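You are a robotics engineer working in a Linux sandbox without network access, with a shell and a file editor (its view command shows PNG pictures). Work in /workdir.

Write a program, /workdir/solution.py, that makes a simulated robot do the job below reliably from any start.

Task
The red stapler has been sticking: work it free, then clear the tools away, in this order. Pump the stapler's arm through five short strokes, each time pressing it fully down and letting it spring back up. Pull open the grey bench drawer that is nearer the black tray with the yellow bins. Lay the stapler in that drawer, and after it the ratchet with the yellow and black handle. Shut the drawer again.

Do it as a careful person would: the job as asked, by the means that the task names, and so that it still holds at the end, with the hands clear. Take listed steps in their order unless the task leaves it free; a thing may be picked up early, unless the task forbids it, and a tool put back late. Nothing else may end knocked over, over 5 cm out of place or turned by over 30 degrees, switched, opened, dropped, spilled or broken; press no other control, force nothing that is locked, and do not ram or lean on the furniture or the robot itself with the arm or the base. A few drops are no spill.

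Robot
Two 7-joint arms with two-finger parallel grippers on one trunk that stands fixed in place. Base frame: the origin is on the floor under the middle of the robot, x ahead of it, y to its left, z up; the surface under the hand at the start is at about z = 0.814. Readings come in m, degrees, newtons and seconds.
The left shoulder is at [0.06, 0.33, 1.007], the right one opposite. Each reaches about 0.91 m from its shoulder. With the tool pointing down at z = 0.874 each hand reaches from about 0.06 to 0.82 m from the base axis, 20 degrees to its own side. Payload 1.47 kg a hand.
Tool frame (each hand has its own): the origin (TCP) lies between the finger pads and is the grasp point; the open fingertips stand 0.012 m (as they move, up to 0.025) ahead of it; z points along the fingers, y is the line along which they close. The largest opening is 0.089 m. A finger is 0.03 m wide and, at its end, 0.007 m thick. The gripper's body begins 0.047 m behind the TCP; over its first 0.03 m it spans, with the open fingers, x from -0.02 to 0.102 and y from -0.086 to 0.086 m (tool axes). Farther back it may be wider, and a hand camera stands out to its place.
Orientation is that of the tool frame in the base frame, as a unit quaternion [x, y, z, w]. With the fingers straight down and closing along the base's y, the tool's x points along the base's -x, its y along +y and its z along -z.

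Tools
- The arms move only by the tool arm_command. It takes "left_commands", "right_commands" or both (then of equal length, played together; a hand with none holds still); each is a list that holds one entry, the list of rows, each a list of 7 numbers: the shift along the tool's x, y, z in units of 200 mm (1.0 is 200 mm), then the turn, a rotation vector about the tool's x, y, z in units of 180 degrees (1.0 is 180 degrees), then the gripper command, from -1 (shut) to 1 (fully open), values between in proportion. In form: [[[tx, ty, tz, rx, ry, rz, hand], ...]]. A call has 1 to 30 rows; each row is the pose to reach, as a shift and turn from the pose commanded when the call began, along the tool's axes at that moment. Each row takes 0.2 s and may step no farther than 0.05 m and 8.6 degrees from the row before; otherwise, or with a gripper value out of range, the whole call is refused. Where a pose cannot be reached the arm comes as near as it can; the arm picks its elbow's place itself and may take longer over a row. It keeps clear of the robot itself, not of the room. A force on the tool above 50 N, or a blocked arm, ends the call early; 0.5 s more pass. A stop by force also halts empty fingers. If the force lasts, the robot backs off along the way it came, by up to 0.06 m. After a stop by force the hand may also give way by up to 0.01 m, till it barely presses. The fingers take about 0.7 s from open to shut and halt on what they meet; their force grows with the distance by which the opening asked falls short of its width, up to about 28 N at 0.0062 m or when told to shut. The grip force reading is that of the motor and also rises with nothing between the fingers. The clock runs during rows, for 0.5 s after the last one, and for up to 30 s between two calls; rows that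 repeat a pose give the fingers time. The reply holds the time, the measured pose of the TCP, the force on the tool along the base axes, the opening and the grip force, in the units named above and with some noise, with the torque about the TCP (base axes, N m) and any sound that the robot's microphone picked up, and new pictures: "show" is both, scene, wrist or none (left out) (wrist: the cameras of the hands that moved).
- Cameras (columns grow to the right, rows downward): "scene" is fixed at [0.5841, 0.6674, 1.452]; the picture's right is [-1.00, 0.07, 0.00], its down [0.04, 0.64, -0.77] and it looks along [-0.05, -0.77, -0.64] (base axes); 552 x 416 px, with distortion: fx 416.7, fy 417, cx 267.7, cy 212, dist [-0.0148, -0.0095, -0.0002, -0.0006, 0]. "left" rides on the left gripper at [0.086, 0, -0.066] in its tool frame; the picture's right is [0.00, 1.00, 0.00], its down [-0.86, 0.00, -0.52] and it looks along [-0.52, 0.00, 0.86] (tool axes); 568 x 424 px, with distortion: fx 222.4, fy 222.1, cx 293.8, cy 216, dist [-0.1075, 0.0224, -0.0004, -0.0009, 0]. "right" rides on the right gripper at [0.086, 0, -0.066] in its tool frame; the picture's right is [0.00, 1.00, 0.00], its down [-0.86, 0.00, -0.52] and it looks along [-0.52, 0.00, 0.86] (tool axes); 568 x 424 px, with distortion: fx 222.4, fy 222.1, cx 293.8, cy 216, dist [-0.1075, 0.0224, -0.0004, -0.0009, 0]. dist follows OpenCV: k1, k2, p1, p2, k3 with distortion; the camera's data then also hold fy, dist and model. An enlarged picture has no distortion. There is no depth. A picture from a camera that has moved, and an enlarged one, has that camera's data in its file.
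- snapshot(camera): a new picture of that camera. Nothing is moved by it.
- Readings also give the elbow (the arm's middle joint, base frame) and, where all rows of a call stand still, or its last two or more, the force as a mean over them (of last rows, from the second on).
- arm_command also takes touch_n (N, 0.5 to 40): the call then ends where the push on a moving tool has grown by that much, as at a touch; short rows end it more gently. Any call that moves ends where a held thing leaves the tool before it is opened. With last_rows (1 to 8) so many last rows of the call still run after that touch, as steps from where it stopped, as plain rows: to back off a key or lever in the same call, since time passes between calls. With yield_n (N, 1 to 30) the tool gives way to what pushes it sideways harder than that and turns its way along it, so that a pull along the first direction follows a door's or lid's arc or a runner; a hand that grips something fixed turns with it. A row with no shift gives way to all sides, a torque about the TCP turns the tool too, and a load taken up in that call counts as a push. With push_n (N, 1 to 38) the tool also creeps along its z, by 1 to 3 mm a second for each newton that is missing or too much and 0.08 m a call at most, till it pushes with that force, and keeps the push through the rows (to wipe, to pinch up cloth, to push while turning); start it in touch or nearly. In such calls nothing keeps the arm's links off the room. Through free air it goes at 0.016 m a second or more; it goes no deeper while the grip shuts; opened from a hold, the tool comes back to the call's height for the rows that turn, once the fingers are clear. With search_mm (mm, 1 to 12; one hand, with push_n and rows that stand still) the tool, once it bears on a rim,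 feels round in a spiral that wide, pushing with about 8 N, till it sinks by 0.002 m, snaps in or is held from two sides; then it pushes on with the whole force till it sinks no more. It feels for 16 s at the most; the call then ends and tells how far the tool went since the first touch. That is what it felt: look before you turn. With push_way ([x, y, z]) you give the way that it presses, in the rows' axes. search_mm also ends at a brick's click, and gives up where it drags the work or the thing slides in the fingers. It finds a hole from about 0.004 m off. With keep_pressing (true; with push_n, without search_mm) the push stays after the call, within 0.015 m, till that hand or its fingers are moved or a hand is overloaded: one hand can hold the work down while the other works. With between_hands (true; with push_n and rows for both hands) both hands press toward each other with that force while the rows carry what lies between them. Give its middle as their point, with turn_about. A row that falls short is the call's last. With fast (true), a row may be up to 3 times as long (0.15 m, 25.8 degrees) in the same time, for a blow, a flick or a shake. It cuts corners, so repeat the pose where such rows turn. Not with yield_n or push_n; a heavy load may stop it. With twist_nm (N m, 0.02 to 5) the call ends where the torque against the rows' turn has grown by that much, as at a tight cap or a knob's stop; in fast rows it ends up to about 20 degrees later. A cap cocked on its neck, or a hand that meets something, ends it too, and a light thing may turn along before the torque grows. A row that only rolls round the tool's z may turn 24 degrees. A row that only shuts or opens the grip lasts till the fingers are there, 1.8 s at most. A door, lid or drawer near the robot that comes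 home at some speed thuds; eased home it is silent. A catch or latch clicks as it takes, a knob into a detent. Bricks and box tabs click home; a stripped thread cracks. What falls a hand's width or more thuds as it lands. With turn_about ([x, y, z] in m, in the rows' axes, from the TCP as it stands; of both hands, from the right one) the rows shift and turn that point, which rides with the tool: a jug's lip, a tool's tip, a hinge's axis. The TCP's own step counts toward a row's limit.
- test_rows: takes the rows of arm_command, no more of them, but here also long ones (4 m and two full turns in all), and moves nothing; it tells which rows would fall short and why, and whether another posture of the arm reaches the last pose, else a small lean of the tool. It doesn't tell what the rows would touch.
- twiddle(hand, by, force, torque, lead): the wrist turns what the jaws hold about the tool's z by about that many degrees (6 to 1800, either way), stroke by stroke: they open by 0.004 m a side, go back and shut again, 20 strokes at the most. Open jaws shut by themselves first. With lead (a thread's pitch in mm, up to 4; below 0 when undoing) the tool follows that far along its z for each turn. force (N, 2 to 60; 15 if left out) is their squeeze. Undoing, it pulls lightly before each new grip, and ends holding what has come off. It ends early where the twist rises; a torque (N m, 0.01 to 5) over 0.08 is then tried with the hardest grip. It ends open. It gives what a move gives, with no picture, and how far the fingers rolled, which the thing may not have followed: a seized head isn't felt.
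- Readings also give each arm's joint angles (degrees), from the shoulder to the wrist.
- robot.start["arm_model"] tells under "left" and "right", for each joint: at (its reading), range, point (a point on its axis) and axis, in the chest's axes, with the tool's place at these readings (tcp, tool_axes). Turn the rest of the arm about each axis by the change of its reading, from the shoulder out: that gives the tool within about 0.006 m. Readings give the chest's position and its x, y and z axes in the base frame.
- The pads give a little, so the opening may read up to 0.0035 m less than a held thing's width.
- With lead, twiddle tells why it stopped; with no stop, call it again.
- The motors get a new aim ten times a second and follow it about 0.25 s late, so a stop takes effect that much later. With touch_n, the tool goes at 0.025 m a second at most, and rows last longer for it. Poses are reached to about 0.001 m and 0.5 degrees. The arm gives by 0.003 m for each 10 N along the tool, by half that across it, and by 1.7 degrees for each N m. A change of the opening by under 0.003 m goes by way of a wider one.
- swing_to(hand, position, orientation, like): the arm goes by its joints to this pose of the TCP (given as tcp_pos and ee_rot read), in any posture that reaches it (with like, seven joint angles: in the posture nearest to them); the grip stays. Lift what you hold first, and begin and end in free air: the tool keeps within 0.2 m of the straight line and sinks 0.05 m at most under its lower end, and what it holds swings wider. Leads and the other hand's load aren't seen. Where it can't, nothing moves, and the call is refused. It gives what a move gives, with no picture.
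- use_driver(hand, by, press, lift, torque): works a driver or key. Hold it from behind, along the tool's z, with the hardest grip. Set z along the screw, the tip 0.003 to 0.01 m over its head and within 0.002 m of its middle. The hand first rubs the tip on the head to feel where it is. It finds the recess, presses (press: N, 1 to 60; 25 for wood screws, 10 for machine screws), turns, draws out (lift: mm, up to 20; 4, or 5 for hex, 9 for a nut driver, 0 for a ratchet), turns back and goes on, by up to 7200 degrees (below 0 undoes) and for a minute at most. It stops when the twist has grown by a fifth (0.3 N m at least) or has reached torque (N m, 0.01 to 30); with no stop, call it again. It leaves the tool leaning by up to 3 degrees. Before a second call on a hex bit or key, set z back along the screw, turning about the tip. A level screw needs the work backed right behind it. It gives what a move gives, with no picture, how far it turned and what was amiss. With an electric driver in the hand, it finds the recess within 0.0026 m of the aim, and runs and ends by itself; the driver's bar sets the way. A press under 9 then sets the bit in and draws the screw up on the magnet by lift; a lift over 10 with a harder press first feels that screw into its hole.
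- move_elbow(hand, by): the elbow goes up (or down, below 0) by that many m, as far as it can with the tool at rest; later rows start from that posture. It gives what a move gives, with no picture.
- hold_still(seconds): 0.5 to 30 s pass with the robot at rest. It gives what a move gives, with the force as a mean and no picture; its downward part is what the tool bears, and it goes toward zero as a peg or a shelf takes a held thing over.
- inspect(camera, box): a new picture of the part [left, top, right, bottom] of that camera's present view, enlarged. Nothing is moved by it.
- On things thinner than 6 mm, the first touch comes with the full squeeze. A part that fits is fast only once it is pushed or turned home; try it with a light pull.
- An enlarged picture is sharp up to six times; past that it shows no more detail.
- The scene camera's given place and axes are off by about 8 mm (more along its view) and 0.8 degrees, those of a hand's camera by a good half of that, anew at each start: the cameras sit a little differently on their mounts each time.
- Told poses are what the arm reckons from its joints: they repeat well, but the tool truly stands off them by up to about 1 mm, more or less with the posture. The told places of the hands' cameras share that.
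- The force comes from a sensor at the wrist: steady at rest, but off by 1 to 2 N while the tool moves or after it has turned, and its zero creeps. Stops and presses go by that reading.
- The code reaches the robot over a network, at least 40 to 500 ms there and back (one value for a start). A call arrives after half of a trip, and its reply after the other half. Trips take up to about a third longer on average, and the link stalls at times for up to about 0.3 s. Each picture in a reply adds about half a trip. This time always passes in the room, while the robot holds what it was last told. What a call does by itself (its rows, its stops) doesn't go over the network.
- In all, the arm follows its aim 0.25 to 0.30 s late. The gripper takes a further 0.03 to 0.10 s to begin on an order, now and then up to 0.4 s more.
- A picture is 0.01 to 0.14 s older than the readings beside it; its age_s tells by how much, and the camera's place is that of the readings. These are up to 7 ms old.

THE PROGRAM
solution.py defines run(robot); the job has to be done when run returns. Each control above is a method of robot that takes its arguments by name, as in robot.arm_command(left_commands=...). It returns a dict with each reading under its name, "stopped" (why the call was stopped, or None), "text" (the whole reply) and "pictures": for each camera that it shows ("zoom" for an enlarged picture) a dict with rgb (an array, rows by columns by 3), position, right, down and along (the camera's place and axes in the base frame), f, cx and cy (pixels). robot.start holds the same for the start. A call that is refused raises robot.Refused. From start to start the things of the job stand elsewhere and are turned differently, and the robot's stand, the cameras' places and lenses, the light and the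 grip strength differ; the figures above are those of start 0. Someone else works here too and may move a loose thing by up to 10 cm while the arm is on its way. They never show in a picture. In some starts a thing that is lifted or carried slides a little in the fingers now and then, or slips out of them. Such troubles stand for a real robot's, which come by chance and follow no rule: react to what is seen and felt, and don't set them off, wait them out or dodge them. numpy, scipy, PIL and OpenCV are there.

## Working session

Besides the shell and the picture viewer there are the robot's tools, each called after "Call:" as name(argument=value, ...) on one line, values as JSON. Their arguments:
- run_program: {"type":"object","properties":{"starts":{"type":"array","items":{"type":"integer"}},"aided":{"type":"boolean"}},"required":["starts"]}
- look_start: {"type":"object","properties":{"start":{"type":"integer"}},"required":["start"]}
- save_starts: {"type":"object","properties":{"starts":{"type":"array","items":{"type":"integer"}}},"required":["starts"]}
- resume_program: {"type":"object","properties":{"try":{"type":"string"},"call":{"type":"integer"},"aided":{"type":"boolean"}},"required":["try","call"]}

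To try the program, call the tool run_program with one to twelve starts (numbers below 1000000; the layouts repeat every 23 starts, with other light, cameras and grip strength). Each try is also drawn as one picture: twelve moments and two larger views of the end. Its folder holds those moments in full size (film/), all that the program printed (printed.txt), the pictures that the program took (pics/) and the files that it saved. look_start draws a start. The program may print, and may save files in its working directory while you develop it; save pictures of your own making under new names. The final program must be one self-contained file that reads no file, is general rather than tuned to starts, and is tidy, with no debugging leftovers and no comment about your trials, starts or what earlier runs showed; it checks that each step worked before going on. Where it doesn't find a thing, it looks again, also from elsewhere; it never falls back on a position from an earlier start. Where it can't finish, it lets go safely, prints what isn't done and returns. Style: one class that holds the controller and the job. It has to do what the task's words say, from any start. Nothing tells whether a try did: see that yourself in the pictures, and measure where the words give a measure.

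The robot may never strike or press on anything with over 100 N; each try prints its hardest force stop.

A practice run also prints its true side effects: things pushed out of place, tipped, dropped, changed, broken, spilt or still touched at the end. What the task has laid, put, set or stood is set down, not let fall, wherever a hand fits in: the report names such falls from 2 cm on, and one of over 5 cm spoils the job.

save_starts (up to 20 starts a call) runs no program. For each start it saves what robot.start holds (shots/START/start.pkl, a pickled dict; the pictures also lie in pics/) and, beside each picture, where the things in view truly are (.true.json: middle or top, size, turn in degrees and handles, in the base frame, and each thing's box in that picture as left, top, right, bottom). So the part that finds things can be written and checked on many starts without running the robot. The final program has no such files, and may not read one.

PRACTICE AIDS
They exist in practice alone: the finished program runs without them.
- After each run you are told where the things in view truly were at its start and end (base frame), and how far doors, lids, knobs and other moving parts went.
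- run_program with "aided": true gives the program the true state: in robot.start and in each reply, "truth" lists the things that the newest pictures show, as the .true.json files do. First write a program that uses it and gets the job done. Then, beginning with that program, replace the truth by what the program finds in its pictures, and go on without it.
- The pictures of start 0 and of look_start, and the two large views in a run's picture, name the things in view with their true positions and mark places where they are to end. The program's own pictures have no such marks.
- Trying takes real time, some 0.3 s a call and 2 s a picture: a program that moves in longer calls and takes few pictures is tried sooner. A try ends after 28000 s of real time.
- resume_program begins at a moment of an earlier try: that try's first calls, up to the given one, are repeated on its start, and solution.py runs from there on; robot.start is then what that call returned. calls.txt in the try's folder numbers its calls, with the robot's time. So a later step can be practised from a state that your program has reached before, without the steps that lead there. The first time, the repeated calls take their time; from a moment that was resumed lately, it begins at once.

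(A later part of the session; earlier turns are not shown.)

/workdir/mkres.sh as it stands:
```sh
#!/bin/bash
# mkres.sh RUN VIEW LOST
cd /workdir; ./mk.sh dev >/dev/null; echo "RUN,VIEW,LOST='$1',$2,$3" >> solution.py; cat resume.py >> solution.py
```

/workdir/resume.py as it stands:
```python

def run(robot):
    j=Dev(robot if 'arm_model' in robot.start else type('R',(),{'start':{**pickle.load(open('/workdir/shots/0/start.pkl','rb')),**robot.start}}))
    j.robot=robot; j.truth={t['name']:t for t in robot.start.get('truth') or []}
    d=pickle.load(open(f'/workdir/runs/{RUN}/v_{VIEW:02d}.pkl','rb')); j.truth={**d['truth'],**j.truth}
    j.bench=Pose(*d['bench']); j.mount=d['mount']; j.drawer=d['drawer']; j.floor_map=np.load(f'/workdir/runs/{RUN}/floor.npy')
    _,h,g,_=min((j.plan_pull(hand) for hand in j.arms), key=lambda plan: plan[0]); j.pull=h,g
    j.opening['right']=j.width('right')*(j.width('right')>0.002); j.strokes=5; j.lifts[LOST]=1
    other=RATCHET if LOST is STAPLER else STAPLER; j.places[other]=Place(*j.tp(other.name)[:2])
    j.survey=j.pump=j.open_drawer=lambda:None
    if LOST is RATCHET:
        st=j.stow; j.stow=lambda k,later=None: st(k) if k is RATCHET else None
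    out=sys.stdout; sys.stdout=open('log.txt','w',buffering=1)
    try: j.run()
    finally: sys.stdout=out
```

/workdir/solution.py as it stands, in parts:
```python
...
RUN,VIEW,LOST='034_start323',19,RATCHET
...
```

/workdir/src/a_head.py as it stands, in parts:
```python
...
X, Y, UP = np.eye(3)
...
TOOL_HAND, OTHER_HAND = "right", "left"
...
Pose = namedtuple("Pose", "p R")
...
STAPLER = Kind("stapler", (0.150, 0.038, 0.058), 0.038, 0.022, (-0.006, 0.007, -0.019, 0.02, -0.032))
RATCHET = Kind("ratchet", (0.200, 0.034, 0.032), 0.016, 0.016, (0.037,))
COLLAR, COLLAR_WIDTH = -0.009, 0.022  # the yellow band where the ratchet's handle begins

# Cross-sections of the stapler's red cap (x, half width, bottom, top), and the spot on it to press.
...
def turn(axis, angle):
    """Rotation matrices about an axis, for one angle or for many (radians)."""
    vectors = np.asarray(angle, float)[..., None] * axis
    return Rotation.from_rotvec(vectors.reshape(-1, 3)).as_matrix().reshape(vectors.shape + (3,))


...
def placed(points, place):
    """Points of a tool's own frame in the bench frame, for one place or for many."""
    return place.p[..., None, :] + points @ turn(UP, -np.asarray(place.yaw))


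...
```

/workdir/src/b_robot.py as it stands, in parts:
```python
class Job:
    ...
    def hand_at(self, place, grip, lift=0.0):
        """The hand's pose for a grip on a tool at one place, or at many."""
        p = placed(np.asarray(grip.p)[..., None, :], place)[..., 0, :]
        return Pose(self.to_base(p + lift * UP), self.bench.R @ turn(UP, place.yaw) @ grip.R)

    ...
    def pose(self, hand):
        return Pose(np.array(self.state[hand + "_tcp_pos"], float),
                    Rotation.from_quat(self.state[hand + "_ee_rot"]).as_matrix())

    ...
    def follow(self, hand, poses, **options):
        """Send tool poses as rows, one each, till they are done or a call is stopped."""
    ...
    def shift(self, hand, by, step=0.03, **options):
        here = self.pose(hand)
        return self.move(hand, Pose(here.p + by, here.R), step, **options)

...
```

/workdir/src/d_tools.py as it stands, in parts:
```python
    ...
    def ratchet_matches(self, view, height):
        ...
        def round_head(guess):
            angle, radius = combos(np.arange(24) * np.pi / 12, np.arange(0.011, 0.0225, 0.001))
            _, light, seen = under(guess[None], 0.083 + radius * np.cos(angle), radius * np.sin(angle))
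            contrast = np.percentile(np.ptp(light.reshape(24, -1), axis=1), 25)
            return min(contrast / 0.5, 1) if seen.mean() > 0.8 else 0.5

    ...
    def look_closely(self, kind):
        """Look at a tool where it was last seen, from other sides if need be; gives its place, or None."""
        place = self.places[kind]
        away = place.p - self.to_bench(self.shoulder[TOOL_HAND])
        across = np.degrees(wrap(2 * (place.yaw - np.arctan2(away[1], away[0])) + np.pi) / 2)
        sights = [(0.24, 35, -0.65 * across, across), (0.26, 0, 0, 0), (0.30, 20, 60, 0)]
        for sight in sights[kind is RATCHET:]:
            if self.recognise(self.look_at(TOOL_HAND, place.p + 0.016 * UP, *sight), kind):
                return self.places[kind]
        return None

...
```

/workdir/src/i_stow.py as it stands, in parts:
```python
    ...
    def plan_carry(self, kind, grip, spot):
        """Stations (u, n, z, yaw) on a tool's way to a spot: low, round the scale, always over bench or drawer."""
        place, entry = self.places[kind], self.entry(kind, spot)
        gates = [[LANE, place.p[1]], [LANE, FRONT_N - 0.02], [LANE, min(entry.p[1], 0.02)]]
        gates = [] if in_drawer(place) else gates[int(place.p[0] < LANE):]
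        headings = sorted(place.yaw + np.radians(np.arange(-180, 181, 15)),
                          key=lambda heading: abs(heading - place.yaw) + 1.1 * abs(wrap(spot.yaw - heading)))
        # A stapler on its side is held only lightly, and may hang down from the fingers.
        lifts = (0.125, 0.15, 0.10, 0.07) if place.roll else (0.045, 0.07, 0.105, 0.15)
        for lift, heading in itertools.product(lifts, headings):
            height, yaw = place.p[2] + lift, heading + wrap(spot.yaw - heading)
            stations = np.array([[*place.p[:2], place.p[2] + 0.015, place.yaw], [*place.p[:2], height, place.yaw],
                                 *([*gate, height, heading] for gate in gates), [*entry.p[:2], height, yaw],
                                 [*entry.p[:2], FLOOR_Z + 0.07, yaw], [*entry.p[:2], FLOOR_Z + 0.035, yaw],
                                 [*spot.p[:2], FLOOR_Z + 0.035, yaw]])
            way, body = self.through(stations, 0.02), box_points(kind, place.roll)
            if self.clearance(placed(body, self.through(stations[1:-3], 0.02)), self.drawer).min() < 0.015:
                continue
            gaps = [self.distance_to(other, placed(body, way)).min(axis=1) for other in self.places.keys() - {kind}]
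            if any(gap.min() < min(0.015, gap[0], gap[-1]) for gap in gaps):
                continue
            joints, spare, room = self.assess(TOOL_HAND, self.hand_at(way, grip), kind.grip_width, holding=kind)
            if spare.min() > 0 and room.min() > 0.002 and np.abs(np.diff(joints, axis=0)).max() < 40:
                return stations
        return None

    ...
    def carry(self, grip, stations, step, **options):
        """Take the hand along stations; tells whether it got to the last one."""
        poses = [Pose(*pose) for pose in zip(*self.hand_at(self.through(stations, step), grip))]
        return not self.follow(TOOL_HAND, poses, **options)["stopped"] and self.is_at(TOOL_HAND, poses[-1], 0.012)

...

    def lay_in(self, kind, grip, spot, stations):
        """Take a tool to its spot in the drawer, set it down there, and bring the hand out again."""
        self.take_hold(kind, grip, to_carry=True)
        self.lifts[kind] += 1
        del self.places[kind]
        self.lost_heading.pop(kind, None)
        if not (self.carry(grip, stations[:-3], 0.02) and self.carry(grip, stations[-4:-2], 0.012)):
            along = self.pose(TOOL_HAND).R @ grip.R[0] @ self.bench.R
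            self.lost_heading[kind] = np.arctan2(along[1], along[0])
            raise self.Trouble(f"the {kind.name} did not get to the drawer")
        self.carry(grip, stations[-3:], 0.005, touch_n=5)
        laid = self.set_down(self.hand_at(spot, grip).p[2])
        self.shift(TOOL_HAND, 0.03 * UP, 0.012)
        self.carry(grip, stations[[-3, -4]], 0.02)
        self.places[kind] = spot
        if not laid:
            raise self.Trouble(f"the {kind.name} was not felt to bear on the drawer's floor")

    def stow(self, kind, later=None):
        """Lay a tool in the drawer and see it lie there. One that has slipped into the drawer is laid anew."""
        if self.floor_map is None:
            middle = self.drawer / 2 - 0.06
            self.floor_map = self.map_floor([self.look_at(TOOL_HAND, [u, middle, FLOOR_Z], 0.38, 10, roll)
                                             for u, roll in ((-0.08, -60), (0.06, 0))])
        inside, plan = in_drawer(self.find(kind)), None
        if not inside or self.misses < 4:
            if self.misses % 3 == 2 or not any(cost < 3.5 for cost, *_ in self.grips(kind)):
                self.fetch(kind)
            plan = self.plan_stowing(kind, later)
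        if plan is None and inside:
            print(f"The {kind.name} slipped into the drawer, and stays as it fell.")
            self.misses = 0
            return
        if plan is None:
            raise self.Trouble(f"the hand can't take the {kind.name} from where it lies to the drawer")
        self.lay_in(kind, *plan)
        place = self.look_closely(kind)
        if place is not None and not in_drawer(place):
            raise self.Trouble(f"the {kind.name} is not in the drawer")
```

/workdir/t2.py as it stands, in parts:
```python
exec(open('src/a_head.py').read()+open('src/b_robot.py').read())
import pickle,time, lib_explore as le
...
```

```bash
cd /workdir && ./rep.sh 040; cat lg.sh; ./lg.sh 040_start323 | cut -c1-200 | head -150
```

```text
040_start323 miss v4 look_at ra; miss v5 look_at ra; miss v6 look_at ra; miss v7 look_at ra; miss v8 look_at ra; miss v9 look_at ra; !! ASLANT 27.0 err [-8. 2. 4.] -2.0; h 0.761; !! ratchet was not felt to bear on the drawer's floor; miss v14 look_at ra; miss v15 look_at ra; miss v16 look_at ra; miss v17 look_at ra; miss v18 look_at ra; miss v19 look_at ra; miss v20 look_at ra; miss v21 look_at ra; miss v22 look_at ra; miss v23 look_at ra; miss v24 look_at ra; miss v25 look_at ra; !! ASLANT 26.0 err [-4. 2. 6.] -2.0; h 0.735; !! ratchet was not felt to bear on the drawer's floor; miss v30 look_at ra; miss v31 look_at ra; miss v32 look_at ra; miss v33 look_at ra; miss v34 look_at ra; miss v35 look_at ra; miss v36 look_at ra; miss v37 look_at ra; miss v38 look_at ra; miss v39 look_at ra; miss v40 look_at ra; miss v41 look_at ra; !! ASLANT 27.0 err [-5. 2. 4.] -1.0; h 0.735; !! fingers did not get round the ratchet; miss v46 look_at ra; miss v47 look_at ra; miss v48 look_at ra; miss v49 look_at ra; miss v50 look_at ra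; miss v51 look_at ra; miss v52 look_at ra; miss v53 look_at ra; miss v54 look_at r
#!/bin/bash
sed 's/ M\[[^]]*\]//; s/ q\[[^]]*\]//; s/  */ /g' runs/$1/log.txt | grep -v "travel\|swing_over\|look_at/" | cut -c1-190
 see 0 look_at ratchet None true (array([-0.1142, 0.0221, 0.635 ]), np.float64(-2.580822305502833), 122)
 see 1 look_at ratchet None true (array([-0.1142, 0.0221, 0.635 ]), np.float64(-2.580822305502833), 122)
 see 2 look_at ratchet None true (array([-0.1142, 0.0221, 0.635 ]), np.float64(-2.580822305502833), 122)
 see 3 look_at ratchet None true (array([-0.1142, 0.0221, 0.635 ]), np.float64(-2.580822305502833), 122)
 see 4 look_at ratchet None true (array([-0.1142, 0.0221, 0.635 ]), np.float64(-2.580822305502833), 122)
 see 5 look_at ratchet None true (array([-0.1142, 0.0221, 0.635 ]), np.float64(-2.580822305502833), 122)
 see 6 look_at ratchet None true (array([-0.1142, 0.0221, 0.635 ]), np.float64(-2.580822305502833), 122)
 see 7 look_at ratchet None true (array([-0.1142, 0.0221, 0.635 ]), np.float64(-2.580822305502833), 122)
 see 8 look_at ratchet None true (array([-0.1142, 0.0221, 0.635 ]), np.float64(-2.580822305502833), 122)
 see 9 look_at ratchet None true (array([-0.1142, 0.0221, 0.635 ]), np.float64(-2.580822305502833), 122)
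!! ASLANT 27.0 err [-8. 2. 4.] -2.0
 plan x-0.024 [-0.17 0. -0.98] [-0.1 0.211] 195.0 h 0.761 0.8s
34 t266.6 r take_hold/set_fingers n2 [-0.0815 0.1397 0.9713] F[-0.6, -0.5, 0.3] w0.05 
 in hand [-118. 121. 241.] tilt 122 z [0.635, 0.771] arm -0.0 gf 0.0
 in hand [-34. 7. 95.] tilt 122 z [0.635, 0.771] arm -0.0 gf 0.0
36 t273.2 r take_hold/take_hold n14 [-0.102 0.0345 0.7339] F[0.1, -0.4, 0.3] w0.05 
 in hand [-22. 5. 27.] tilt 122 z [0.635, 0.771] arm -0.0 gf 0.0
37 t274.8 r shut_on/set_fingers n2 [-0.1018 0.0351 0.7337] F[0.3, 0.2, 0.1] w0.0256 
38 t278.4 r lay_in/carry n14 [-0.0764 0.2162 0.8045] F[1.5, -2.5, -0.1] w0.0224 
 in hand [-6. 10. 44.] tilt 94 z [0.666, 0.853] arm -0.0 gf 25.5
39 t280.2 r lay_in/carry n5 [-0.0762 0.2171 0.7659] F[3.1, -1.9, 4.2] w0.0208 
 in hand [-16. 7. 34.] tilt 99 z [0.659, 0.8] arm 0.1 gf 26.4
40 t282.1 r lay_in/carry n10 [-0.0766 0.2195 0.7524] F[1.0, 0.4, 1.2] w0.0204 STOP stopped in row 5 (right hand): touch
 in hand [-18. 7. 30.] tilt 99 z [0.661, 0.78] arm 1.7 gf 26.2
41 t283.7 r set_down/shift n25 [-0.0769 0.2185 0.7508] F[1.2, 1.1, 2.5] w0.0204 STOP stopped in row 4 (right hand): touch
 in hand [-17. 7. 29.] tilt 99 z [0.659, 0.779] arm 3.5 gf 26.2
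42 t286.2 r set_down/shift n24 [-0.0735 0.2189 0.7422] F[-0.9, 0.4, 2.9] w0.0204 heard: thud STOP stopped in row 8 (right hand): touch
 in hand [-18. 7. 21.] tilt 99 z [0.676, 0.759] arm 5.1 gf 25.8
43 t288.0 r set_down/set_fingers n2 [-0.0733 0.2189 0.7422] F[0.3, -0.2, 0.2] w0.0328 
 in hand [-24. 12. 38.] tilt 133 z [0.637, 0.763] arm -0.0 gf 0.0
44 t289.5 r lay_in/shift n3 [-0.0735 0.2179 0.7708] F[-0.4, 0.0, -0.2] w0.0328 
45 t291.3 r lay_in/carry n4 [-0.0773 0.2174 0.8038] F[-0.1, 0.0, 0.2] w0.0328 
 in hand [-34. 14. 99.] tilt 122 z [0.635, 0.765] arm -0.0 gf 0.0
!! TROUBLE the ratchet was not felt to bear on the drawer's floor
 see 14 look_at ratchet None true (array([-0.0891, 0.2004, 0.635 ]), np.float64(-2.737901938182323), 122)
 see 15 look_at ratchet None true (array([-0.0891, 0.2004, 0.635 ]), np.float64(-2.737901938182323), 122)
 see 16 look_at ratchet None true (array([-0.0891, 0.2004, 0.635 ]), np.float64(-2.737901938182323), 122)
 see 17 look_at ratchet None true (array([-0.0891, 0.2004, 0.635 ]), np.float64(-2.737901938182323), 122)
 see 18 look_at ratchet None true (array([-0.0891, 0.2004, 0.635 ]), np.float64(-2.737901938182323), 122)
 see 19 look_at ratchet None true (array([-0.0891, 0.2004, 0.635 ]), np.float64(-2.737901938182323), 122)
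 see 20 look_at ratchet None true (array([-0.0891, 0.2004, 0.635 ]), np.float64(-2.737901938182323), 122)
 see 21 look_at ratchet None true (array([-0.0891, 0.2004, 0.635 ]), np.float64(-2.737901938182323), 122)
 see 22 look_at ratchet None true (array([-0.0891, 0.2004, 0.635 ]), np.float64(-2.737901938182323), 122)
 see 23 look_at ratchet None true (array([-0.0891, 0.2004, 0.635 ]), np.float64(-2.737901938182323), 122)
 see 24 look_at ratchet None true (array([-0.0891, 0.2004, 0.635 ]), np.float64(-2.737901938182323), 122)
 see 25 look_at ratchet None true (array([-0.0891, 0.2004, 0.635 ]), np.float64(-2.737901938182323), 122)
!! ASLANT 26.0 err [-4. 2. 6.] -2.0
 plan x0.012 [-0.17 0. -0.98] [-0.1 0.211] 195.0 h 0.735 1.1s
79 t356.4 r take_hold/set_fingers n2 [-0.0822 0.1403 0.9712] F[-0.1, 0.2, 0.3] w0.0504 
 in hand [-114. -59. 246.] tilt 122 z [0.635, 0.765] arm -0.0 gf 0.0
 in hand [-0. 3. 86.] tilt 122 z [0.635, 0.765] arm -0.0 gf 0.0
81 t363.1 r take_hold/take_hold n15 [-0.1041 0.1982 0.721 ] F[0.0, 0.4, 0.2] w0.0504 STOP stopped in row 15 (right hand): touch
 in hand [ 9. 15. 28.] tilt 122 z [0.635, 0.756] arm -0.0 gf 0.0
82 t364.7 r shut_on/set_fingers n2 [-0.1043 0.1935 0.7233] F[2.2, -3.1, 2.7] w0.0188 
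83 t366.3 r lay_in/carry n4 [-0.1118 0.209 0.7576] F[1.9, -1.1, -0.7] w0.0164 
 in hand [14. 7. 29.] tilt 85 z [0.643, 0.819] arm -0.0 gf 25.6
84 t367.7 r lay_in/carry n3 [-0.1103 0.2083 0.7466] F[2.8, -0.9, 2.2] w0.0164 
 in hand [13. 7. 29.] tilt 84 z [0.642, 0.798] arm -0.0 gf 25.9
85 t369.4 r lay_in/carry n10 [-0.1136 0.2095 0.7357] F[1.1, -1.1, -1.0] w0.0159 STOP stopped in row 5 (right hand): touch
 in hand [12. 6. 30.] tilt 86 z [0.645, 0.771] arm -0.0 gf 25.4
86 t370.9 r set_down/shift n25 [-0.1135 0.2102 0.7353] F[1.4, -1.0, -1.4] w0.0156 STOP stopped in row 3 (right hand): touch
 in hand [12. 7. 30.] tilt 86 z [0.646, 0.769] arm -0.0 gf 26.2
87 t372.6 r set_down/shift n25 [-0.1123 0.2101 0.7349] F[1.4, -1.5, -1.2] w0.0156 STOP stopped in row 4 (right hand): touch
 in hand [11. 6. 30.] tilt 87 z [0.649, 0.766] arm -0.0 gf 25.9
88 t374.0 r set_down/set_fingers n2 [-0.1135 0.2111 0.7343] F[0.3, -0.3, -0.1] w0.0272 
 in hand [12. 11. 35.] tilt 112 z [0.637, 0.768] arm -0.0 gf 0.2
89 t375.4 r lay_in/shift n3 [-0.1144 0.2109 0.7644] F[0.0, -0.2, -0.1] w0.0272 
90 t377.4 r lay_in/carry n2 [-0.1109 0.2084 0.7579] F[0.0, -0.1, 0.1] w0.0272 
 in hand [ 7. 8. 58.] tilt 113 z [0.637, 0.768] arm -0.0 gf 0.1
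!! TROUBLE the ratchet was not felt to bear on the drawer's floor
 see 30 look_at ratchet None true (array([-0.0927, 0.2053, 0.637 ]), np.float64(-2.7204486456623798), 113)
 see 31 look_at ratchet None true (array([-0.0927, 0.2053, 0.637 ]), np.float64(-2.7204486456623798), 113)
 see 32 look_at ratchet None true (array([-0.0927, 0.2053, 0.637 ]), np.float64(-2.7204486456623798), 113)
 see 33 look_at ratchet None true (array([-0.0927, 0.2053, 0.637 ]), np.float64(-2.7204486456623798), 113)
 see 34 look_at ratchet None true (array([-0.0927, 0.2053, 0.637 ]), np.float64(-2.7204486456623798), 113)
 see 35 look_at ratchet None true (array([-0.0927, 0.2053, 0.637 ]), np.float64(-2.7204486456623798), 113)
 see 36 look_at ratchet None true (array([-0.0927, 0.2053, 0.637 ]), np.float64(-2.7204486456623798), 113)
 see 37 look_at ratchet None true (array([-0.0927, 0.2053, 0.637 ]), np.float64(-2.7204486456623798), 113)
 see 38 look_at ratchet None true (array([-0.0927, 0.2053, 0.637 ]), np.float64(-2.7204486456623798), 113)
 see 39 look_at ratchet None true (array([-0.0927, 0.2053, 0.637 ]), np.float64(-2.7204486456623798), 113)
 see 40 look_at ratchet None true (array([-0.0927, 0.2053, 0.637 ]), np.float64(-2.7204486456623798), 113)
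 see 41 look_at ratchet None true (array([-0.0927, 0.2053, 0.637 ]), np.float64(-2.7204486456623798), 113)
!! ASLANT 27.0 err [-5. 2. 4.] -1.0
 plan x0.012 [-0.17 0. -0.98] [-0.1 0.211] 195.0 h 0.735 0.8s
126 t447.0 r take_hold/set_fingers n2 [-0.0826 0.1398 0.9699] F[0.0, -0.3, 0.0] w0.05 
 in hand [-117. -63. 242.] tilt 113 z [0.637, 0.768] arm -0.0 gf 0.1
 in hand [ 2. 2. 84.] tilt 113 z [0.637, 0.768] arm -0.0 gf 0.1
128 t454.1 r take_hold/take_hold n15 [-0.1082 0.2027 0.7233] F[0.0, -0.2, 0.0] w0.05 STOP stopped in row 15 (right hand): touch
 in hand [ 7. 18. 33.] tilt 122 z [0.635, 0.749] arm -0.0 gf 0.1
129 t455.7 r shut_on/set_fingers n2 [-0.1088 0.2027 0.7235] F[0.1, 0.2, -0.2] w0.0 
130 t457.3 r take_hold/set_fingers n2 [-0.1087 0.2025 0.7237] F[0.3, -0.2, 0.4] w0.05 
 in hand [ 5. 37. 40.] tilt 123 z [0.636, 0.735] arm -0.0 gf 0.1
131 t459.1 r take_hold/take_hold n5 [-0.1097 0.2024 0.7838] F[-0.3, 0.1, -0.3] w0.05 
 in hand [ -5. 37. 100.] tilt 123 z [0.636, 0.735] arm -0.0 gf 0.1
!! TROUBLE the fingers did not get round the ratchet
 see 46 look_at ratchet None true (array([-0.0834, 0.1735, 0.636 ]), np.float64(-3.052061203541302), 123)
 see 47 look_at ratchet None true (array([-0.0834, 0.1735, 0.636 ]), np.float64(-3.052061203541302), 123)
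 see 48 look_at ratchet None true (array([-0.0834, 0.1735, 0.636 ]), np.float64(-3.052061203541302), 123)
 see 49 look_at ratchet None true (array([-0.0834, 0.1735, 0.636 ]), np.float64(-3.052061203541302), 123)
 see 50 look_at ratchet None true (array([-0.0834, 0.1735, 0.636 ]), np.float64(-3.052061203541302), 123)
 see 51 look_at ratchet None true (array([-0.0834, 0.1735, 0.636 ]), np.float64(-3.052061203541302), 123)
 see 52 look_at ratchet None true (array([-0.0834, 0.1735, 0.636 ]), np.float64(-3.052061203541302), 123)
 see 53 look_at ratchet None true (array([-0.0834, 0.1735, 0.636 ]), np.float64(-3.052061203541302), 123)
 see 54 look_at ratchet None true (array([-0.0834, 0.1735, 0.636 ]), np.float64(-3.052061203541302), 123)
 see 55 look_at ratchet None true (array([-0.0834, 0.1735, 0.636 ]), np.float64(-3.052061203541302), 123)
 see 56 look_at ratchet None true (array([-0.0834, 0.1735, 0.636 ]), np.float64(-3.052061203541302), 123)
 see 57 look_at ratchet None true (array([-0.0834, 0.1735, 0.636 ]), np.float64(-3.052061203541302), 123)
!! ASLANT 18.0 err [-2. 6. 3.] -2.0
 plan x0.013 [-0.17 0. -0.98] [-0.1 0.211] 195.0 h 0.717 0.8s
165 t526.3 r take_hold/set_fingers n2 [-0.0823 0.14 0.9703] F[-0.1, 0.4, 0.2] w0.05 
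 in hand [-112. -34. 262.] tilt 123 z [0.636, 0.735] arm -0.0 gf 0.0
 in hand [ 0. 8. 84.] tilt 123 z [0.636, 0.735] arm -0.0 gf 0.0
167 t532.6 r take_hold/take_hold n15 [-0.0984 0.1784 0.7079] F[-0.1, 0.1, 0.0] w0.05 STOP stopped in row 15 (right hand): touch
 in hand [10. 7. 25.] tilt 123 z [0.636, 0.734] arm -0.0 gf 0.1
168 t534.2 r shut_on/set_fingers n2 [-0.0976 0.177 0.71 ] F[0.9, -1.9, 2.7] w0.0188 
169 t536.0 r lay_in/carry n5 [-0.1125 0.2074 0.7415] F[1.6, -1.1, -1.2] w0.0176 
 in hand [13. 5. 28.] tilt 98 z [0.64, 0.793] arm -0.0 gf 26.0
170 t537.3 r lay_in/carry n2 [-0.1132 0.2088 0.7431] F[1.3, -1.4, -1.6] w0.0176 
 in hand [13. 6. 28.] tilt 98 z [0.641, 0.796] arm -0.0 gf 25.5
171 t539.5 r lay_in/carry n10 [-0.1106 0.2053 0.7285] F[-0.2, -0.4, -2.0] w0.0168 STOP stopped in row 7 (right hand): touch
 in hand [12. 6. 27.] tilt 95 z [0.644, 0.763] arm -0.0 gf 25.6
172 t541.0 r set_down/shift n22 [-0.1114 0.2048 0.7265] F[-0.3, -1.0, -1.4] w0.0168 STOP stopped in row 4 (right hand): touch
 in hand [13. 6. 28.] tilt 94 z [0.646, 0.757] arm -0.0 gf 26.1
173 t542.7 r set_down/shift n22 [-0.1106 0.2041 0.7264] F[0.7, -0.9, -1.2] w0.0168 STOP stopped in row 4 (right hand): touch
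 in hand [12. 5. 28.] tilt 94 z [0.645, 0.757] arm -0.0 gf 26.1
174 t544.1 r set_down/set_fingers n2 [-0.1111 0.2053 0.7261] F[0.0, -0.1, -0.2] w0.0291 
 in hand [14. 10. 33.] tilt 122 z [0.635, 0.757] arm -0.0 gf 0.0
175 t545.5 r lay_in/shift n3 [-0.1108 0.205 0.7564] F[-0.1, -0.4, -0.2] w0.0291 
176 t546.7 r lay_in/carry n2 [-0.1126 0.2077 0.7424] F[-0.2, 0.1, 0.1] w0.0291 
 in hand [12. 12. 49.] tilt 122 z [0.635, 0.757] arm -0.0 gf 0.0
!! TROUBLE the ratchet was not felt to bear on the drawer's floor
 see 62 look_at ratchet None true (array([-0.0898, 0.2011, 0.635 ]), np.float64(-2.7728085232222095), 122)
 see 63 look_at ratchet None true (array([-0.0898, 0.2011, 0.635 ]), np.float64(-2.7728085232222095), 122)
 see 64 look_at ratchet None true (array([-0.0898, 0.2011, 0.635 ]), np.float64(-2.7728085232222095), 122)
 see 65 look_at ratchet None true (array([-0.0898, 0.2011, 0.635 ]), np.float64(-2.7728085232222095), 122)
 see 66 look_at ratchet None true (array([-0.0898, 0.2011, 0.635 ]), np.float64(-2.7728085232222095), 122)
 see 67 look_at ratchet None true (array([-0.0898, 0.2011, 0.635 ]), np.float64(-2.7728085232222095), 122)
 see 68 look_at ratchet None true (array([-0.0898, 0.2011, 0.635 ]), np.float64(-2.7728085232222095), 122)
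 see 69 look_at ratchet None true (array([-0.0898, 0.2011, 0.635 ]), np.float64(-2.7728085232222095), 122)
 see 70 look_at ratchet None true (array([-0.0898, 0.2011, 0.635 ]), np.float64(-2.7728085232222095), 122)
 see 71 look_at ratchet None true (array([-0.0898, 0.2011, 0.635 ]), np.float64(-2.7728085232222095), 122)
 see 72 look_at ratchet None true (array([-0.0898, 0.2011, 0.635 ]), np.float64(-2.7728085232222095), 122)
 see 73 look_at ratchet None true (array([-0.0898, 0.2011, 0.635 ]), np.float64(-2.7728085232222095), 122)
!! ASLANT 25.0 err [-5. 3. 3.] -3.0
 plan x0.012 [-0.17 0. -0.98] [-0.1 0.211] 195.0 h 0.728 1.0s
210 t615.3 r take_hold/set_fingers n2 [-0.0821 0.14 0.97 ] F[-0.3, -0.2, 0.0] w0.05 
 in hand [-117. -59. 248.] tilt 122 z [0.635, 0.757] arm -0.0 gf 0.0
 in hand [ 1. 4. 83.] tilt 122 z [0.635, 0.757] arm -0.0 gf 0.1
212 t622.0 r take_hold/take_hold n15 [-0.1071 0.1999 0.7177] F[-0.2, -0.2, -0.5] w0.05 STOP stopped in row 15 (right hand): touch
 in hand [12. 11. 26.] tilt 122 z [0.635, 0.752] arm -0.0 gf 0.0
```

View /workdir/runs/040_start323/film.png

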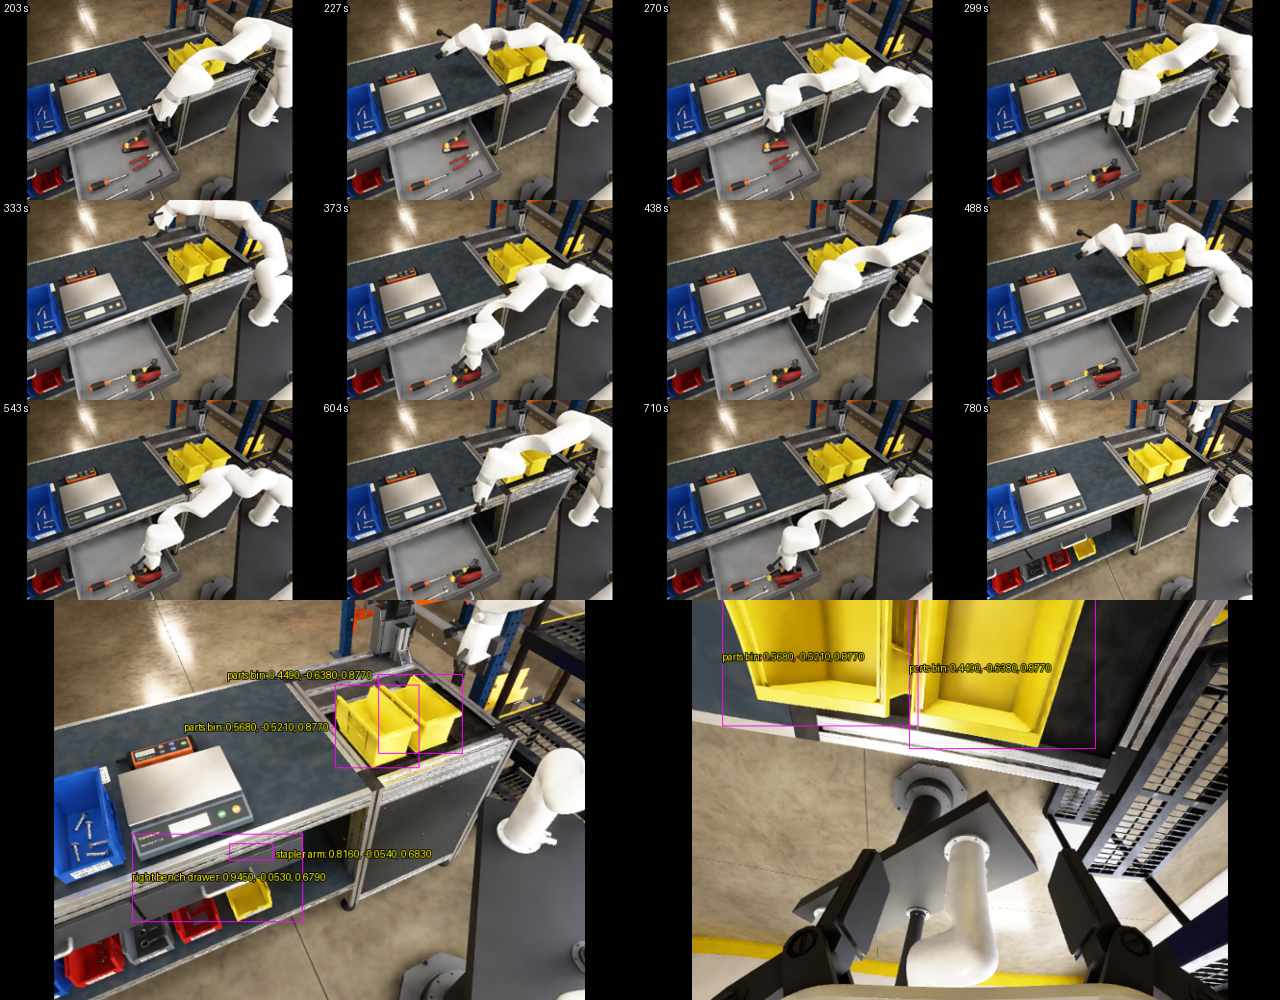

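```bash
cd /workdir && python3 - <<'P'
import re
def sub(f,a,b):
    s=open(f).read(); assert s.count(a)==1,(f,a,s.count(a)); open(f,'w').write(s.replace(a,b))
sub('src/a_head.py','''COLLAR, COLLAR_WIDTH = -0.009, 0.022  # the yellow band where the ratchet's handle begins
''','''HEAD, COLLAR, COLLAR_WIDTH = 0.083, -0.009, 0.022  # the collar is the yellow band where the ratchet's handle begins
''')
sub('src/d_tools.py','0.083 + radius * np.cos(angle)','HEAD + radius * np.cos(angle)')
sub('src/i_stow.py','''        place, entry = self.places[kind], self.entry(kind, spot)
''','''        place = self.places[kind]
        entry = spot._replace(p=placed(0.07 * X, spot)[0]) if place.pitch else self.entry(kind, spot)
''')
sub('src/i_stow.py','''        # A stapler on its side is held only lightly, and may hang down from the fingers.
        lifts = (0.125, 0.15, 0.10, 0.07) if place.roll else (0.045, 0.07, 0.105, 0.15)
''','''        # A tool that is taken on its side or aslant may hang down from the fingers.
        lifts = (0.125, 0.15, 0.10, 0.07) if place.roll or place.pitch else (0.045, 0.07, 0.105, 0.15)
''')
sub('src/i_stow.py','''    def lay_in(self, kind, grip, spot, stations):
''','''    def lay_out(self, grip, spot):
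        """Land a ratchet that hangs by its collar on its head, and bring its handle down in an arc about that."""
        radius, level = HEAD - grip.p[0], self.hand_at(spot, grip).p[2]
        self.shift(TOOL_HAND, (level + 0.03 - self.pose(TOOL_HAND).p[2]) * UP, 0.004, touch_n=3)
        here = self.pose(TOOL_HAND)
        slopes = np.linspace(np.arcsin(min((here.p[2] - level) / radius, 1)), 0.2, 25)
        heads = radius * (self.bench.R @ turn(UP, spot.yaw) @ turn(Y, slopes))[..., 0]
        self.follow(TOOL_HAND, [Pose(here.p + heads[0] - head, here.R) for head in heads[1:]], touch_n=10)

    def lay_in(self, kind, grip, spot, stations):
''')
sub('src/i_stow.py','''        del self.places[kind]
        self.lost_heading.pop(kind, None)
        if not (self.carry(grip, stations[:-3], 0.02) and self.carry(grip, stations[-4:-2], 0.012)):
''','''        hangs = self.places.pop(kind).pitch != 0
        self.lost_heading.pop(kind, None)
        if not (self.carry(grip, stations[:-3], 0.02) and (hangs or self.carry(grip, stations[-4:-2], 0.012))):
''')
sub('src/i_stow.py','''        self.carry(grip, stations[-3:], 0.005, touch_n=5)
''','''        if hangs:
            self.lay_out(grip, spot)
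        else:
            self.carry(grip, stations[-3:], 0.005, touch_n=5)
''')
sub('src/i_stow.py','''        if not inside or self.misses < 4:
''','''        if inside and kind is RATCHET and STAPLER in self.places:
            self.look_closely(STAPLER)
        if not inside or self.misses < 4:
''')
P
cat atest.py; cat droplog2.py; cat droprep.sh; ./mk.sh dev; python3 atest.py 2>&1 | tail; ./mkres.sh 034_start323 19 RATCHET
```

```text
from ftest import *
for run,p,yaw,pitch in (('039_start323',(-0.122,0.024,0.692),-150,27),('036_start314',(-0.154,0.04,0.694),42,35),('036_start320',(-0.155,0.01,0.699),172,34),('036_start313',(-0.137,0.099,0.700),-166,27)):
    j,d=load(run); k=m.RATCHET; j.drawer=0.345; j.places[k]=m.Place(np.array(p),np.radians(yaw),pitch=np.radians(pitch))
    G=j.grips(k); O=j.options(k); r=j.plan_stowing(k,None)
    print(run,[float(round(c,1)) for c,*_ in G][:4],len(O),r and (r[0].p,r[0].R[:,2],r[1].p,r[2][1]))

class Drop(Dev):
    victim=None; laid=False
    def drop_on(self,grip,stations):
        way=self.through(stations,0.02); poses=[Pose(*p) for p in zip(*self.hand_at(way,grip))]
        ok=np.flatnonzero(way.p[:,1]>-0.075); k=int(ok[int(len(ok)*self.rng.random()**1.3)])
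        if k>10: self.follow('right',poses[:k-8]); poses=poses[k-8:]; k=8
        poses=poses[:k+2]; here=self.pose('right'); g=float(2*self.opening['right']/FULL_OPENING-1)
        rows=[[*((p.p-here.p)@here.R/0.2).tolist(),*(Rotation.from_matrix(here.R.T@p.R).as_rotvec()/np.pi).tolist(),g if i<k else 1] for i,p in enumerate(poses)]
        self.call('arm_command',right_commands=[rows]); self.set_fingers('right',0.0); self.call('snapshot',camera='right')
        t=self.tp(self.inhand); print('!! DROPPED',self.inhand,'at',self.to_bench(poses[k].p)[:2].round(2),'->',t[0].round(3),np.degrees(t[1]).round(),'tilt',t[2],'top',self.truth[self.inhand]['foot_top_z'][1])
    def carry(self,grip,stations,step,**o):
        if self.inhand==self.victim and step==0.02 and self.holds():
            self.victim=None; self.drop_on(grip,stations); return False
        return super().carry(grip,stations,step,**o)
    def lay_in(self,*a):
        super().lay_in(*a); self.laid=True
    def redrop(self,kind):
        place=self.find(kind); e=self.entry(kind,place); h=TOP_Z+0.045
        for (_,grip,_),dy in itertools.product(self.grips(kind)[:6],(self.rng.uniform(-1.2,1.2),0)):
            y=place.yaw
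            st=np.array([[*place.p[:2],FLOOR_Z+0.035,y],[*e.p[:2],FLOOR_Z+0.035,y],[*e.p[:2],h,y],[LANE,0.02,h,y+dy],[LANE,FRONT_N-0.06,h,y+dy]])
            q,spare,room=self.assess('right',self.hand_at(self.through(st,0.02),grip),kind.grip_width,holding=kind)
            if spare.min()>0 and room.min()>0.002 and np.abs(np.diff(q,axis=0)).max()<40 and self.clearance(placed(box_points(kind,place.roll),self.through(st[2:],0.02)),self.drawer).min()>0.005:
                self.take_hold(kind,grip,True); del self.places[kind]
                if self.carry(grip,st,0.02): self.drop_on(grip,st[:1:-1])
                a=self.pose('right').R@grip.R[0]@self.bench.R; self.lost_heading[kind]=np.arctan2(a[1],a[0])
                self.lifts[kind]=1; self.nudges=[]; return True
            h=TOP_Z+0.105
        print('!! no redrop')
    def run(self):
        self.attempt(self.survey,2); self.attempt(self.open_drawer,3)
        for kind,later,n in ((STAPLER,RATCHET,1),(RATCHET,None,4)):
            self.victim=kind.name
            for k in range(n):
                self.laid=False; tr=self.attempt(lambda:self.stow(kind,later),7); t=self.tp(kind.name)
                print('!! RESULT',kind.name,'FAIL' if tr else 'laid' if self.laid else 'STAYS','tilt',t[2])
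                if tr or not self.laid: break
                try:
                    if k==n-1 or not self.redrop(kind): break
                except self.Trouble: break
def run(robot):
    j=Drop(robot); j.truth={t['name']:t for t in robot.start.get('truth') or []}
    j.rng=np.random.default_rng(int(robot.start['pictures']['scene']['rgb'].sum()))
    out=sys.stdout; sys.stdout=open('log.txt','w',buffering=1)
    try: j.run()
    finally: sys.stdout=out
#!/bin/bash
for d in runs/$1_*; do echo "${d:5} $(cat $d/printed.txt | tail -3) $(grep -h '^!!\|plan None\|FETCH\|left the tool' $d/log.txt | sed -n '/DROPPED/,$p' | sed 's/(array.*//; s/.*left the tool.*/LEFT/; s/!! TROUBLE the //; s/ at \[[^]]*\] ->//; s/!! //; /did not get to the drawer/d; /nowhere/d; /^aslant/d; s/fingers did not get round.*/miss/; s/stapler/S/; s/ratchet/R/; s/DROPPED/\n  /; s/RESULT .//; s/  */ /g' | paste -sd';' | sed 's/;;/\n/g; s/^;/\n/')"; done
1397 solution.py
039_start323 [1.3, 1.4, 1.6, 1.7] 494 (array([-0.006, -0.   ,  0.033]), array([-0.174,  0.   , -0.985]), array([-0.1  ,  0.211,  0.649]), array([-0.122,  0.024,  0.817, -2.618]))
036_start314 [0.8, 1.0, 1.4, 1.4] 294 (array([-0.024,  0.   ,  0.043]), array([ 0., -0., -1.]), array([-0.1  ,  0.204,  0.649]), array([-0.154,  0.04 ,  0.794,  0.733]))
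036_start320 [3.3, 3.3, 3.8, 3.8] 47 (array([ 0.014, -0.003,  0.026]), array([-0.305,  0.183, -0.935]), array([-0.1  ,  0.204,  0.649]), array([-0.155,  0.01 ,  0.824,  3.002]))
036_start313 [1.0, 1.0, 1.4, 1.4] 80 (array([-0.017, -0.   ,  0.044]), array([-0.5  ,  0.   , -0.866]), array([-0.1  ,  0.204,  0.649]), array([-0.137,  0.099,  0.825, -2.897]))
```

Call:
resume_program(try="033_start323", call=92, aided=true)

```text
start 323: the program ran to its end; ended at 423 s after 108 calls; force stops 0; side effects: none; picture: runs/041_start323/film.png
truly, at the start (base frame, m): stapler arm middle [0.722, -0.348, 0.867], turned to -0.0 degrees (shut 0.0, open 9.0); right bench drawer middle [0.945, -0.053, 0.679], slid to 0.0 (shut 0.0, open 0.36); stapler middle [0.723, -0.348, 0.842], turned 172.0 degrees; ratchet middle [0.627, -0.21, 0.842], turned 38.0 degrees; parts bin middle [0.449, -0.638, 0.877], turned -134.0 degrees; parts bin middle [0.568, -0.521, 0.877], turned -135.0 degrees
truly, at the end (base frame, m): stapler arm middle [0.942, -0.19, 0.69], turned to -0.0 degrees (shut 0.0, open 9.0); right bench drawer middle [0.945, -0.053, 0.679], slid to 0.0 (shut 0.0, open 0.36); parts bin middle [0.449, -0.638, 0.877], turned -134.0 degrees; parts bin middle [0.568, -0.521, 0.877], turned -135.0 degrees
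truly, parts that move: stapler arm turns from 0 (shut) to 9 (open) degrees: -0 at the start, -0 to -0 on the way, -0 at the end; right bench drawer slides from 0 (shut) to 360 (open) mm: 0 at the start, 0 to 345.8 on the way, 0 at the end; tare key slides from 0 (shut) to 2 (open) mm: -0 at the start, -0 to -0 on the way, -0 at the end; scale power key slides from 0 (shut) to 2 (open) mm: -0 at the start, -0 to -0 on the way, -0 at the end; remote power key slides from 0 (shut) to 2 (open) mm: -0 at the start, -0 to -0 on the way, -0 at the end; down key slides from 0 (shut) to 2 (open) mm: -0 at the start, -0 to -0 on the way, -0 at the end; lift key slides from 0 (shut) to 2 (open) mm: -0 at the start, -0 to -0 on the way, -0 at the end; come key slides from 0 (shut) to 2 (open) mm: -0 at the start, -0 to -0 on the way, -0 at the end
```

```bash
cd /workdir && ./lg.sh 041_start323 | grep -v "ratchet None" | cut -c1-170 | head -60
```

```text
!! ASLANT 25.0 err [-9. 1. 6.] -2.0
 see 14 look_at stapler None true (array([-0.0994, 0.0512, 0.649 ]), np.float64(-0.2420811078304314), 0)
 see 15 look_at stapler None true (array([-0.0994, 0.0512, 0.649 ]), np.float64(-0.2420811078304314), 0)
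 see 16 look_at stapler None true (array([-0.0994, 0.0512, 0.649 ]), np.float64(-0.2420811078304314), 0)
 plan x-0.024 [-0.17 -0. -0.98] [-0.1 0.211] 195.0 h 0.818 1.2s
40 t276.5 r take_hold/set_fingers n2 [-0.1885 0.0161 0.9271] F[-0.2, -0.5, 0.3] w0.05 
 in hand [-34. 14. 233.] tilt 122 z [0.635, 0.771] arm -0.0 gf 0.1
46 t292.4 r take_hold/take_hold n15 [-0.1018 0.0354 0.733 ] F[-0.3, 0.1, -0.1] w0.05 
 in hand [22. -5. 27.] tilt 122 z [0.635, 0.771] arm -0.0 gf 0.1
47 t294.6 r shut_on/set_fingers n2 [-0.1018 0.0353 0.7331] F[-0.2, 0.2, 0.1] w0.0256 
48 t298.7 r lay_in/carry n16 [-0.1458 0.1991 0.8582] F[-0.2, 0.1, -2.5] w0.022 
 in hand [-1. -9. 48.] tilt 90 z [0.711, 0.911] arm -0.0 gf 25.9
49 t303.4 r lay_out/shift n30 [-0.1451 0.1993 0.7918] F[-0.1, 0.0, -1.8] w0.022 STOP stopped in row 19 (right hand): touch
50 t307.0 r lay_in/lay_out n24 [-0.095 0.2142 0.769 ] F[-0.1, -0.1, -2.1] w0.0216 STOP stopped in row 14 (right hand): touch
51 t308.4 r set_down/shift n30 [-0.0943 0.2139 0.7688] F[-0.3, 0.4, -0.4] w0.0216 STOP stopped in row 3 (right hand): touch
 in hand [14. -8. 38.] tilt 93 z [0.641, 0.816] arm -0.0 gf 26.0
52 t310.5 r set_down/shift n30 [-0.0902 0.2149 0.7645] F[-0.6, 0.0, -1.5] w0.0212 STOP stopped in row 6 (right hand): touch
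 in hand [15. -8. 36.] tilt 93 z [0.641, 0.811] arm -0.0 gf 26.1
53 t311.9 r set_down/set_fingers n2 [-0.0902 0.2151 0.7652] F[0.0, 0.1, -0.1] w0.0328 
 in hand [-12. -3. 105.] tilt 91 z [0.646, 0.683] arm -0.0 gf 0.1
54 t313.4 r lay_in/shift n3 [-0.0906 0.2152 0.7951] F[0.5, -0.3, -0.3] w0.0328 
55 t315.6 r lay_in/carry n7 [-0.1441 0.1995 0.859 ] F[0.3, 0.3, -0.2] w0.0328 
 in hand [-54. -3. 207.] tilt 91 z [0.646, 0.683] arm -0.0 gf 0.0
!! TROUBLE the ratchet was not felt to bear on the drawer's floor
 see 17 look_at ratchet [-0.0575 0.2267 0.649 ] -158 roll 0.0 dip 0.00 trust 0.55 err [-0.8 6.4 3. ] -0.7
 see 22 look_at stapler None true (array([-0.0994, 0.0512, 0.649 ]), np.float64(-0.2420811078304314), 0)
 see 23 look_at stapler None true (array([-0.0994, 0.0512, 0.649 ]), np.float64(-0.2420811078304314), 0)
 see 24 look_at stapler None true (array([-0.0994, 0.0512, 0.649 ]), np.float64(-0.2420811078304314), 0)
 plan x0.039 [-0.17 0. -0.98] [-0.1 0.211] 195.0 h 0.799 0.7s
74 t346.8 r take_hold/set_fingers n2 [-0.1879 0.0168 0.9272] F[0.0, 0.1, 0.1] w0.0436 
 in hand [125. -85. 323.] tilt 91 z [0.646, 0.683] arm -0.0 gf 0.0
 see 25 line_up ratchet [-0.0585 0.2274 0.649 ] -159 roll 0.0 dip 0.00 trust 0.60 err [-1.8 7.2 3. ] -2.1
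77 t354.7 r take_hold/take_hold n14 [-0.0948 0.2135 0.6781] F[-0.1, 0.1, 0.1] w0.0436 
 in hand [35. 7. 19.] tilt 91 z [0.646, 0.683] arm -0.0 gf 0.0
78 t356.3 r shut_on/set_fingers n2 [-0.0952 0.2126 0.6782] F[-0.1, -1.6, 2.0] w0.0124 
 see 26 holds_well ratchet [-0.0622 0.2266 0.649 ] -159 roll 0.0 dip 0.00 trust 0.60 err [-4.8 5.7 3. ] -1.1
80 t359.9 r lay_in/carry n11 [-0.1381 0.2018 0.827 ] F[-0.7, -0.6, -2.8] w0.0124 
 in hand [36. 6. 20.] tilt 87 z [0.795, 0.833] arm -0.0 gf 25.9
81 t362.4 r lay_in/carry n8 [-0.1379 0.201 0.7471] F[0.1, -0.3, -2.4] w0.0124 
 in hand [35. 6. 20.] tilt 92 z [0.715, 0.752] arm -0.0 gf 25.8
82 t365.2 r lay_in/carry n10 [-0.1382 0.2011 0.7121] F[-0.2, 0.1, -2.7] w0.0124 
 in hand [35. 6. 20.] tilt 92 z [0.68, 0.717] arm -0.0 gf 25.9
83 t368.8 r set_down/shift n16 [-0.1374 0.2008 0.6786] F[-0.1, 0.3, -2.5] w0.0124 STOP stopped in row 14 (right hand): touch
 in hand [35. 6. 20.] tilt 92 z [0.646, 0.684] arm -0.0 gf 26.4
84 t370.2 r set_down/set_fingers n2 [-0.1383 0.2014 0.6788] F[-0.2, 0.3, -0.2] w0.024 
 in hand [37. 7. 20.] tilt 91 z [0.646, 0.683] arm -0.0 gf 0.0
85 t371.7 r lay_in/shift n3 [-0.1379 0.2008 0.7087] F[-0.2, 0.0, 0.0] w0.024 
86 t373.6 r lay_in/carry n5 [-0.1378 0.2001 0.8277] F[-0.2, 0.4, 0.1] w0.024 
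 in hand [ 11. 5. 167.] tilt 91 z [0.646, 0.683] arm -0.0 gf 0.1
 see 27 look_at ratchet [-0.0999 0.2117 0.649 ] -165 roll 0.0 dip 0.00 trust 0.60 err [-1.6 6.4 3. ] -1.6
END 5 stapler [-0.099 0.051 0.649] tilt 0 ratchet [-0.098 0.205 0.646] tilt 91
91 t384.6 l slide_drawer/set_fingers n2 [-0.0352 0.6407 1.107 ] F[-0.3, 0.3, -0.2] w0.0324 
 handle 28 0.34467572716520756 {} was 0.3456757271652075 true 0.3458
97 t393.7 l shut_drawer/slide_drawer n1 [-0.0002 0.3811 0.7293] F[-0.2, 0.5, -0.3] w0.0324 
98 t396.1 l shut_drawer/slide_drawer n8 [0.0001 0.3502 0.7033] F[0.1, 0.0, 0.0] w0.0324 
99 t397.8 l slide_drawer/set_fingers n2 [0.0001 0.3501 0.7038] F[0.5, -0.5, 1.5] w0.0116 
100 t403.9 l shut_drawer/slide_drawer n27 [0.0004 0.0131 0.704 ] F[-2.0, 3.7, 1.7] w0.0116 
101 t408.1 l slide_drawer/push_home n30 [0.0005 0.0042 0.704 ] F[-0.9, 1.4, 2.3] w0.0116 STOP stopped in row 17 (left hand): touch
102 t410.4 l slide_drawer/push_home n20 [0.0004 0.0041 0.704 ] F[0.6, 0.8, 2.3] w0.0116 STOP stopped in row 8 (left hand): touch
103 t411.8 l slide_drawer/set_fingers n2 [-0.0008 0.0039 0.7028] F[0.3, 0.1, -0.1] w0.0324 
```

```bash
cd /workdir && python3 - <<'P'
import re
def sub(f,a,b):
    s=open(f).read(); assert s.count(a)==1,(f,a,s.count(a)); open(f,'w').write(s.replace(a,b))
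s=open('src/i_stow.py').read()
i=s.index('    def lay_out('); j=s.index('    def lay_in(')
s=s[:i]+'''    def lay_out(self, goal):
        """Land a ratchet that hangs by its collar on its head, and bring the hand down behind that in an arc."""
        self.shift(TOOL_HAND, (goal.p[2] + 0.03 - self.pose(TOOL_HAND).p[2]) * UP, 0.004, touch_n=3)
        span = self.pose(TOOL_HAND).p - goal.p
        arc = [Pose(goal.p + span * [1 - np.sin(angle), 1 - np.sin(angle), np.cos(angle)], goal.R)
               for angle in np.linspace(0.05, 1.4, 28)]
        self.follow(TOOL_HAND, arc, touch_n=10)

'''+s[j:]
open('src/i_stow.py','w').write(s)
sub('src/i_stow.py','self.lay_out(grip, spot)','self.lay_out(self.hand_at(spot, grip))')
sub('src/i_stow.py','''        place = self.places[kind]
        entry = spot._replace(p=placed(0.07 * X, spot)[0]) if place.pitch else self.entry(kind, spot)
''','''        place, entry = self.places[kind], self.entry(kind, spot)
        if place.pitch:
            entry = spot._replace(p=spot.p + (kind.size[0] / 2 - grip.p[0]) * turn(UP, spot.yaw)[:, 0])
''')
sub('resume.py','j.lifts[LOST]=1','j.lifts[LOST]=j.lifts[STAPLER]=1')
P
./mkres.sh 034_start323 19 RATCHET
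```

```text
(no output)
```

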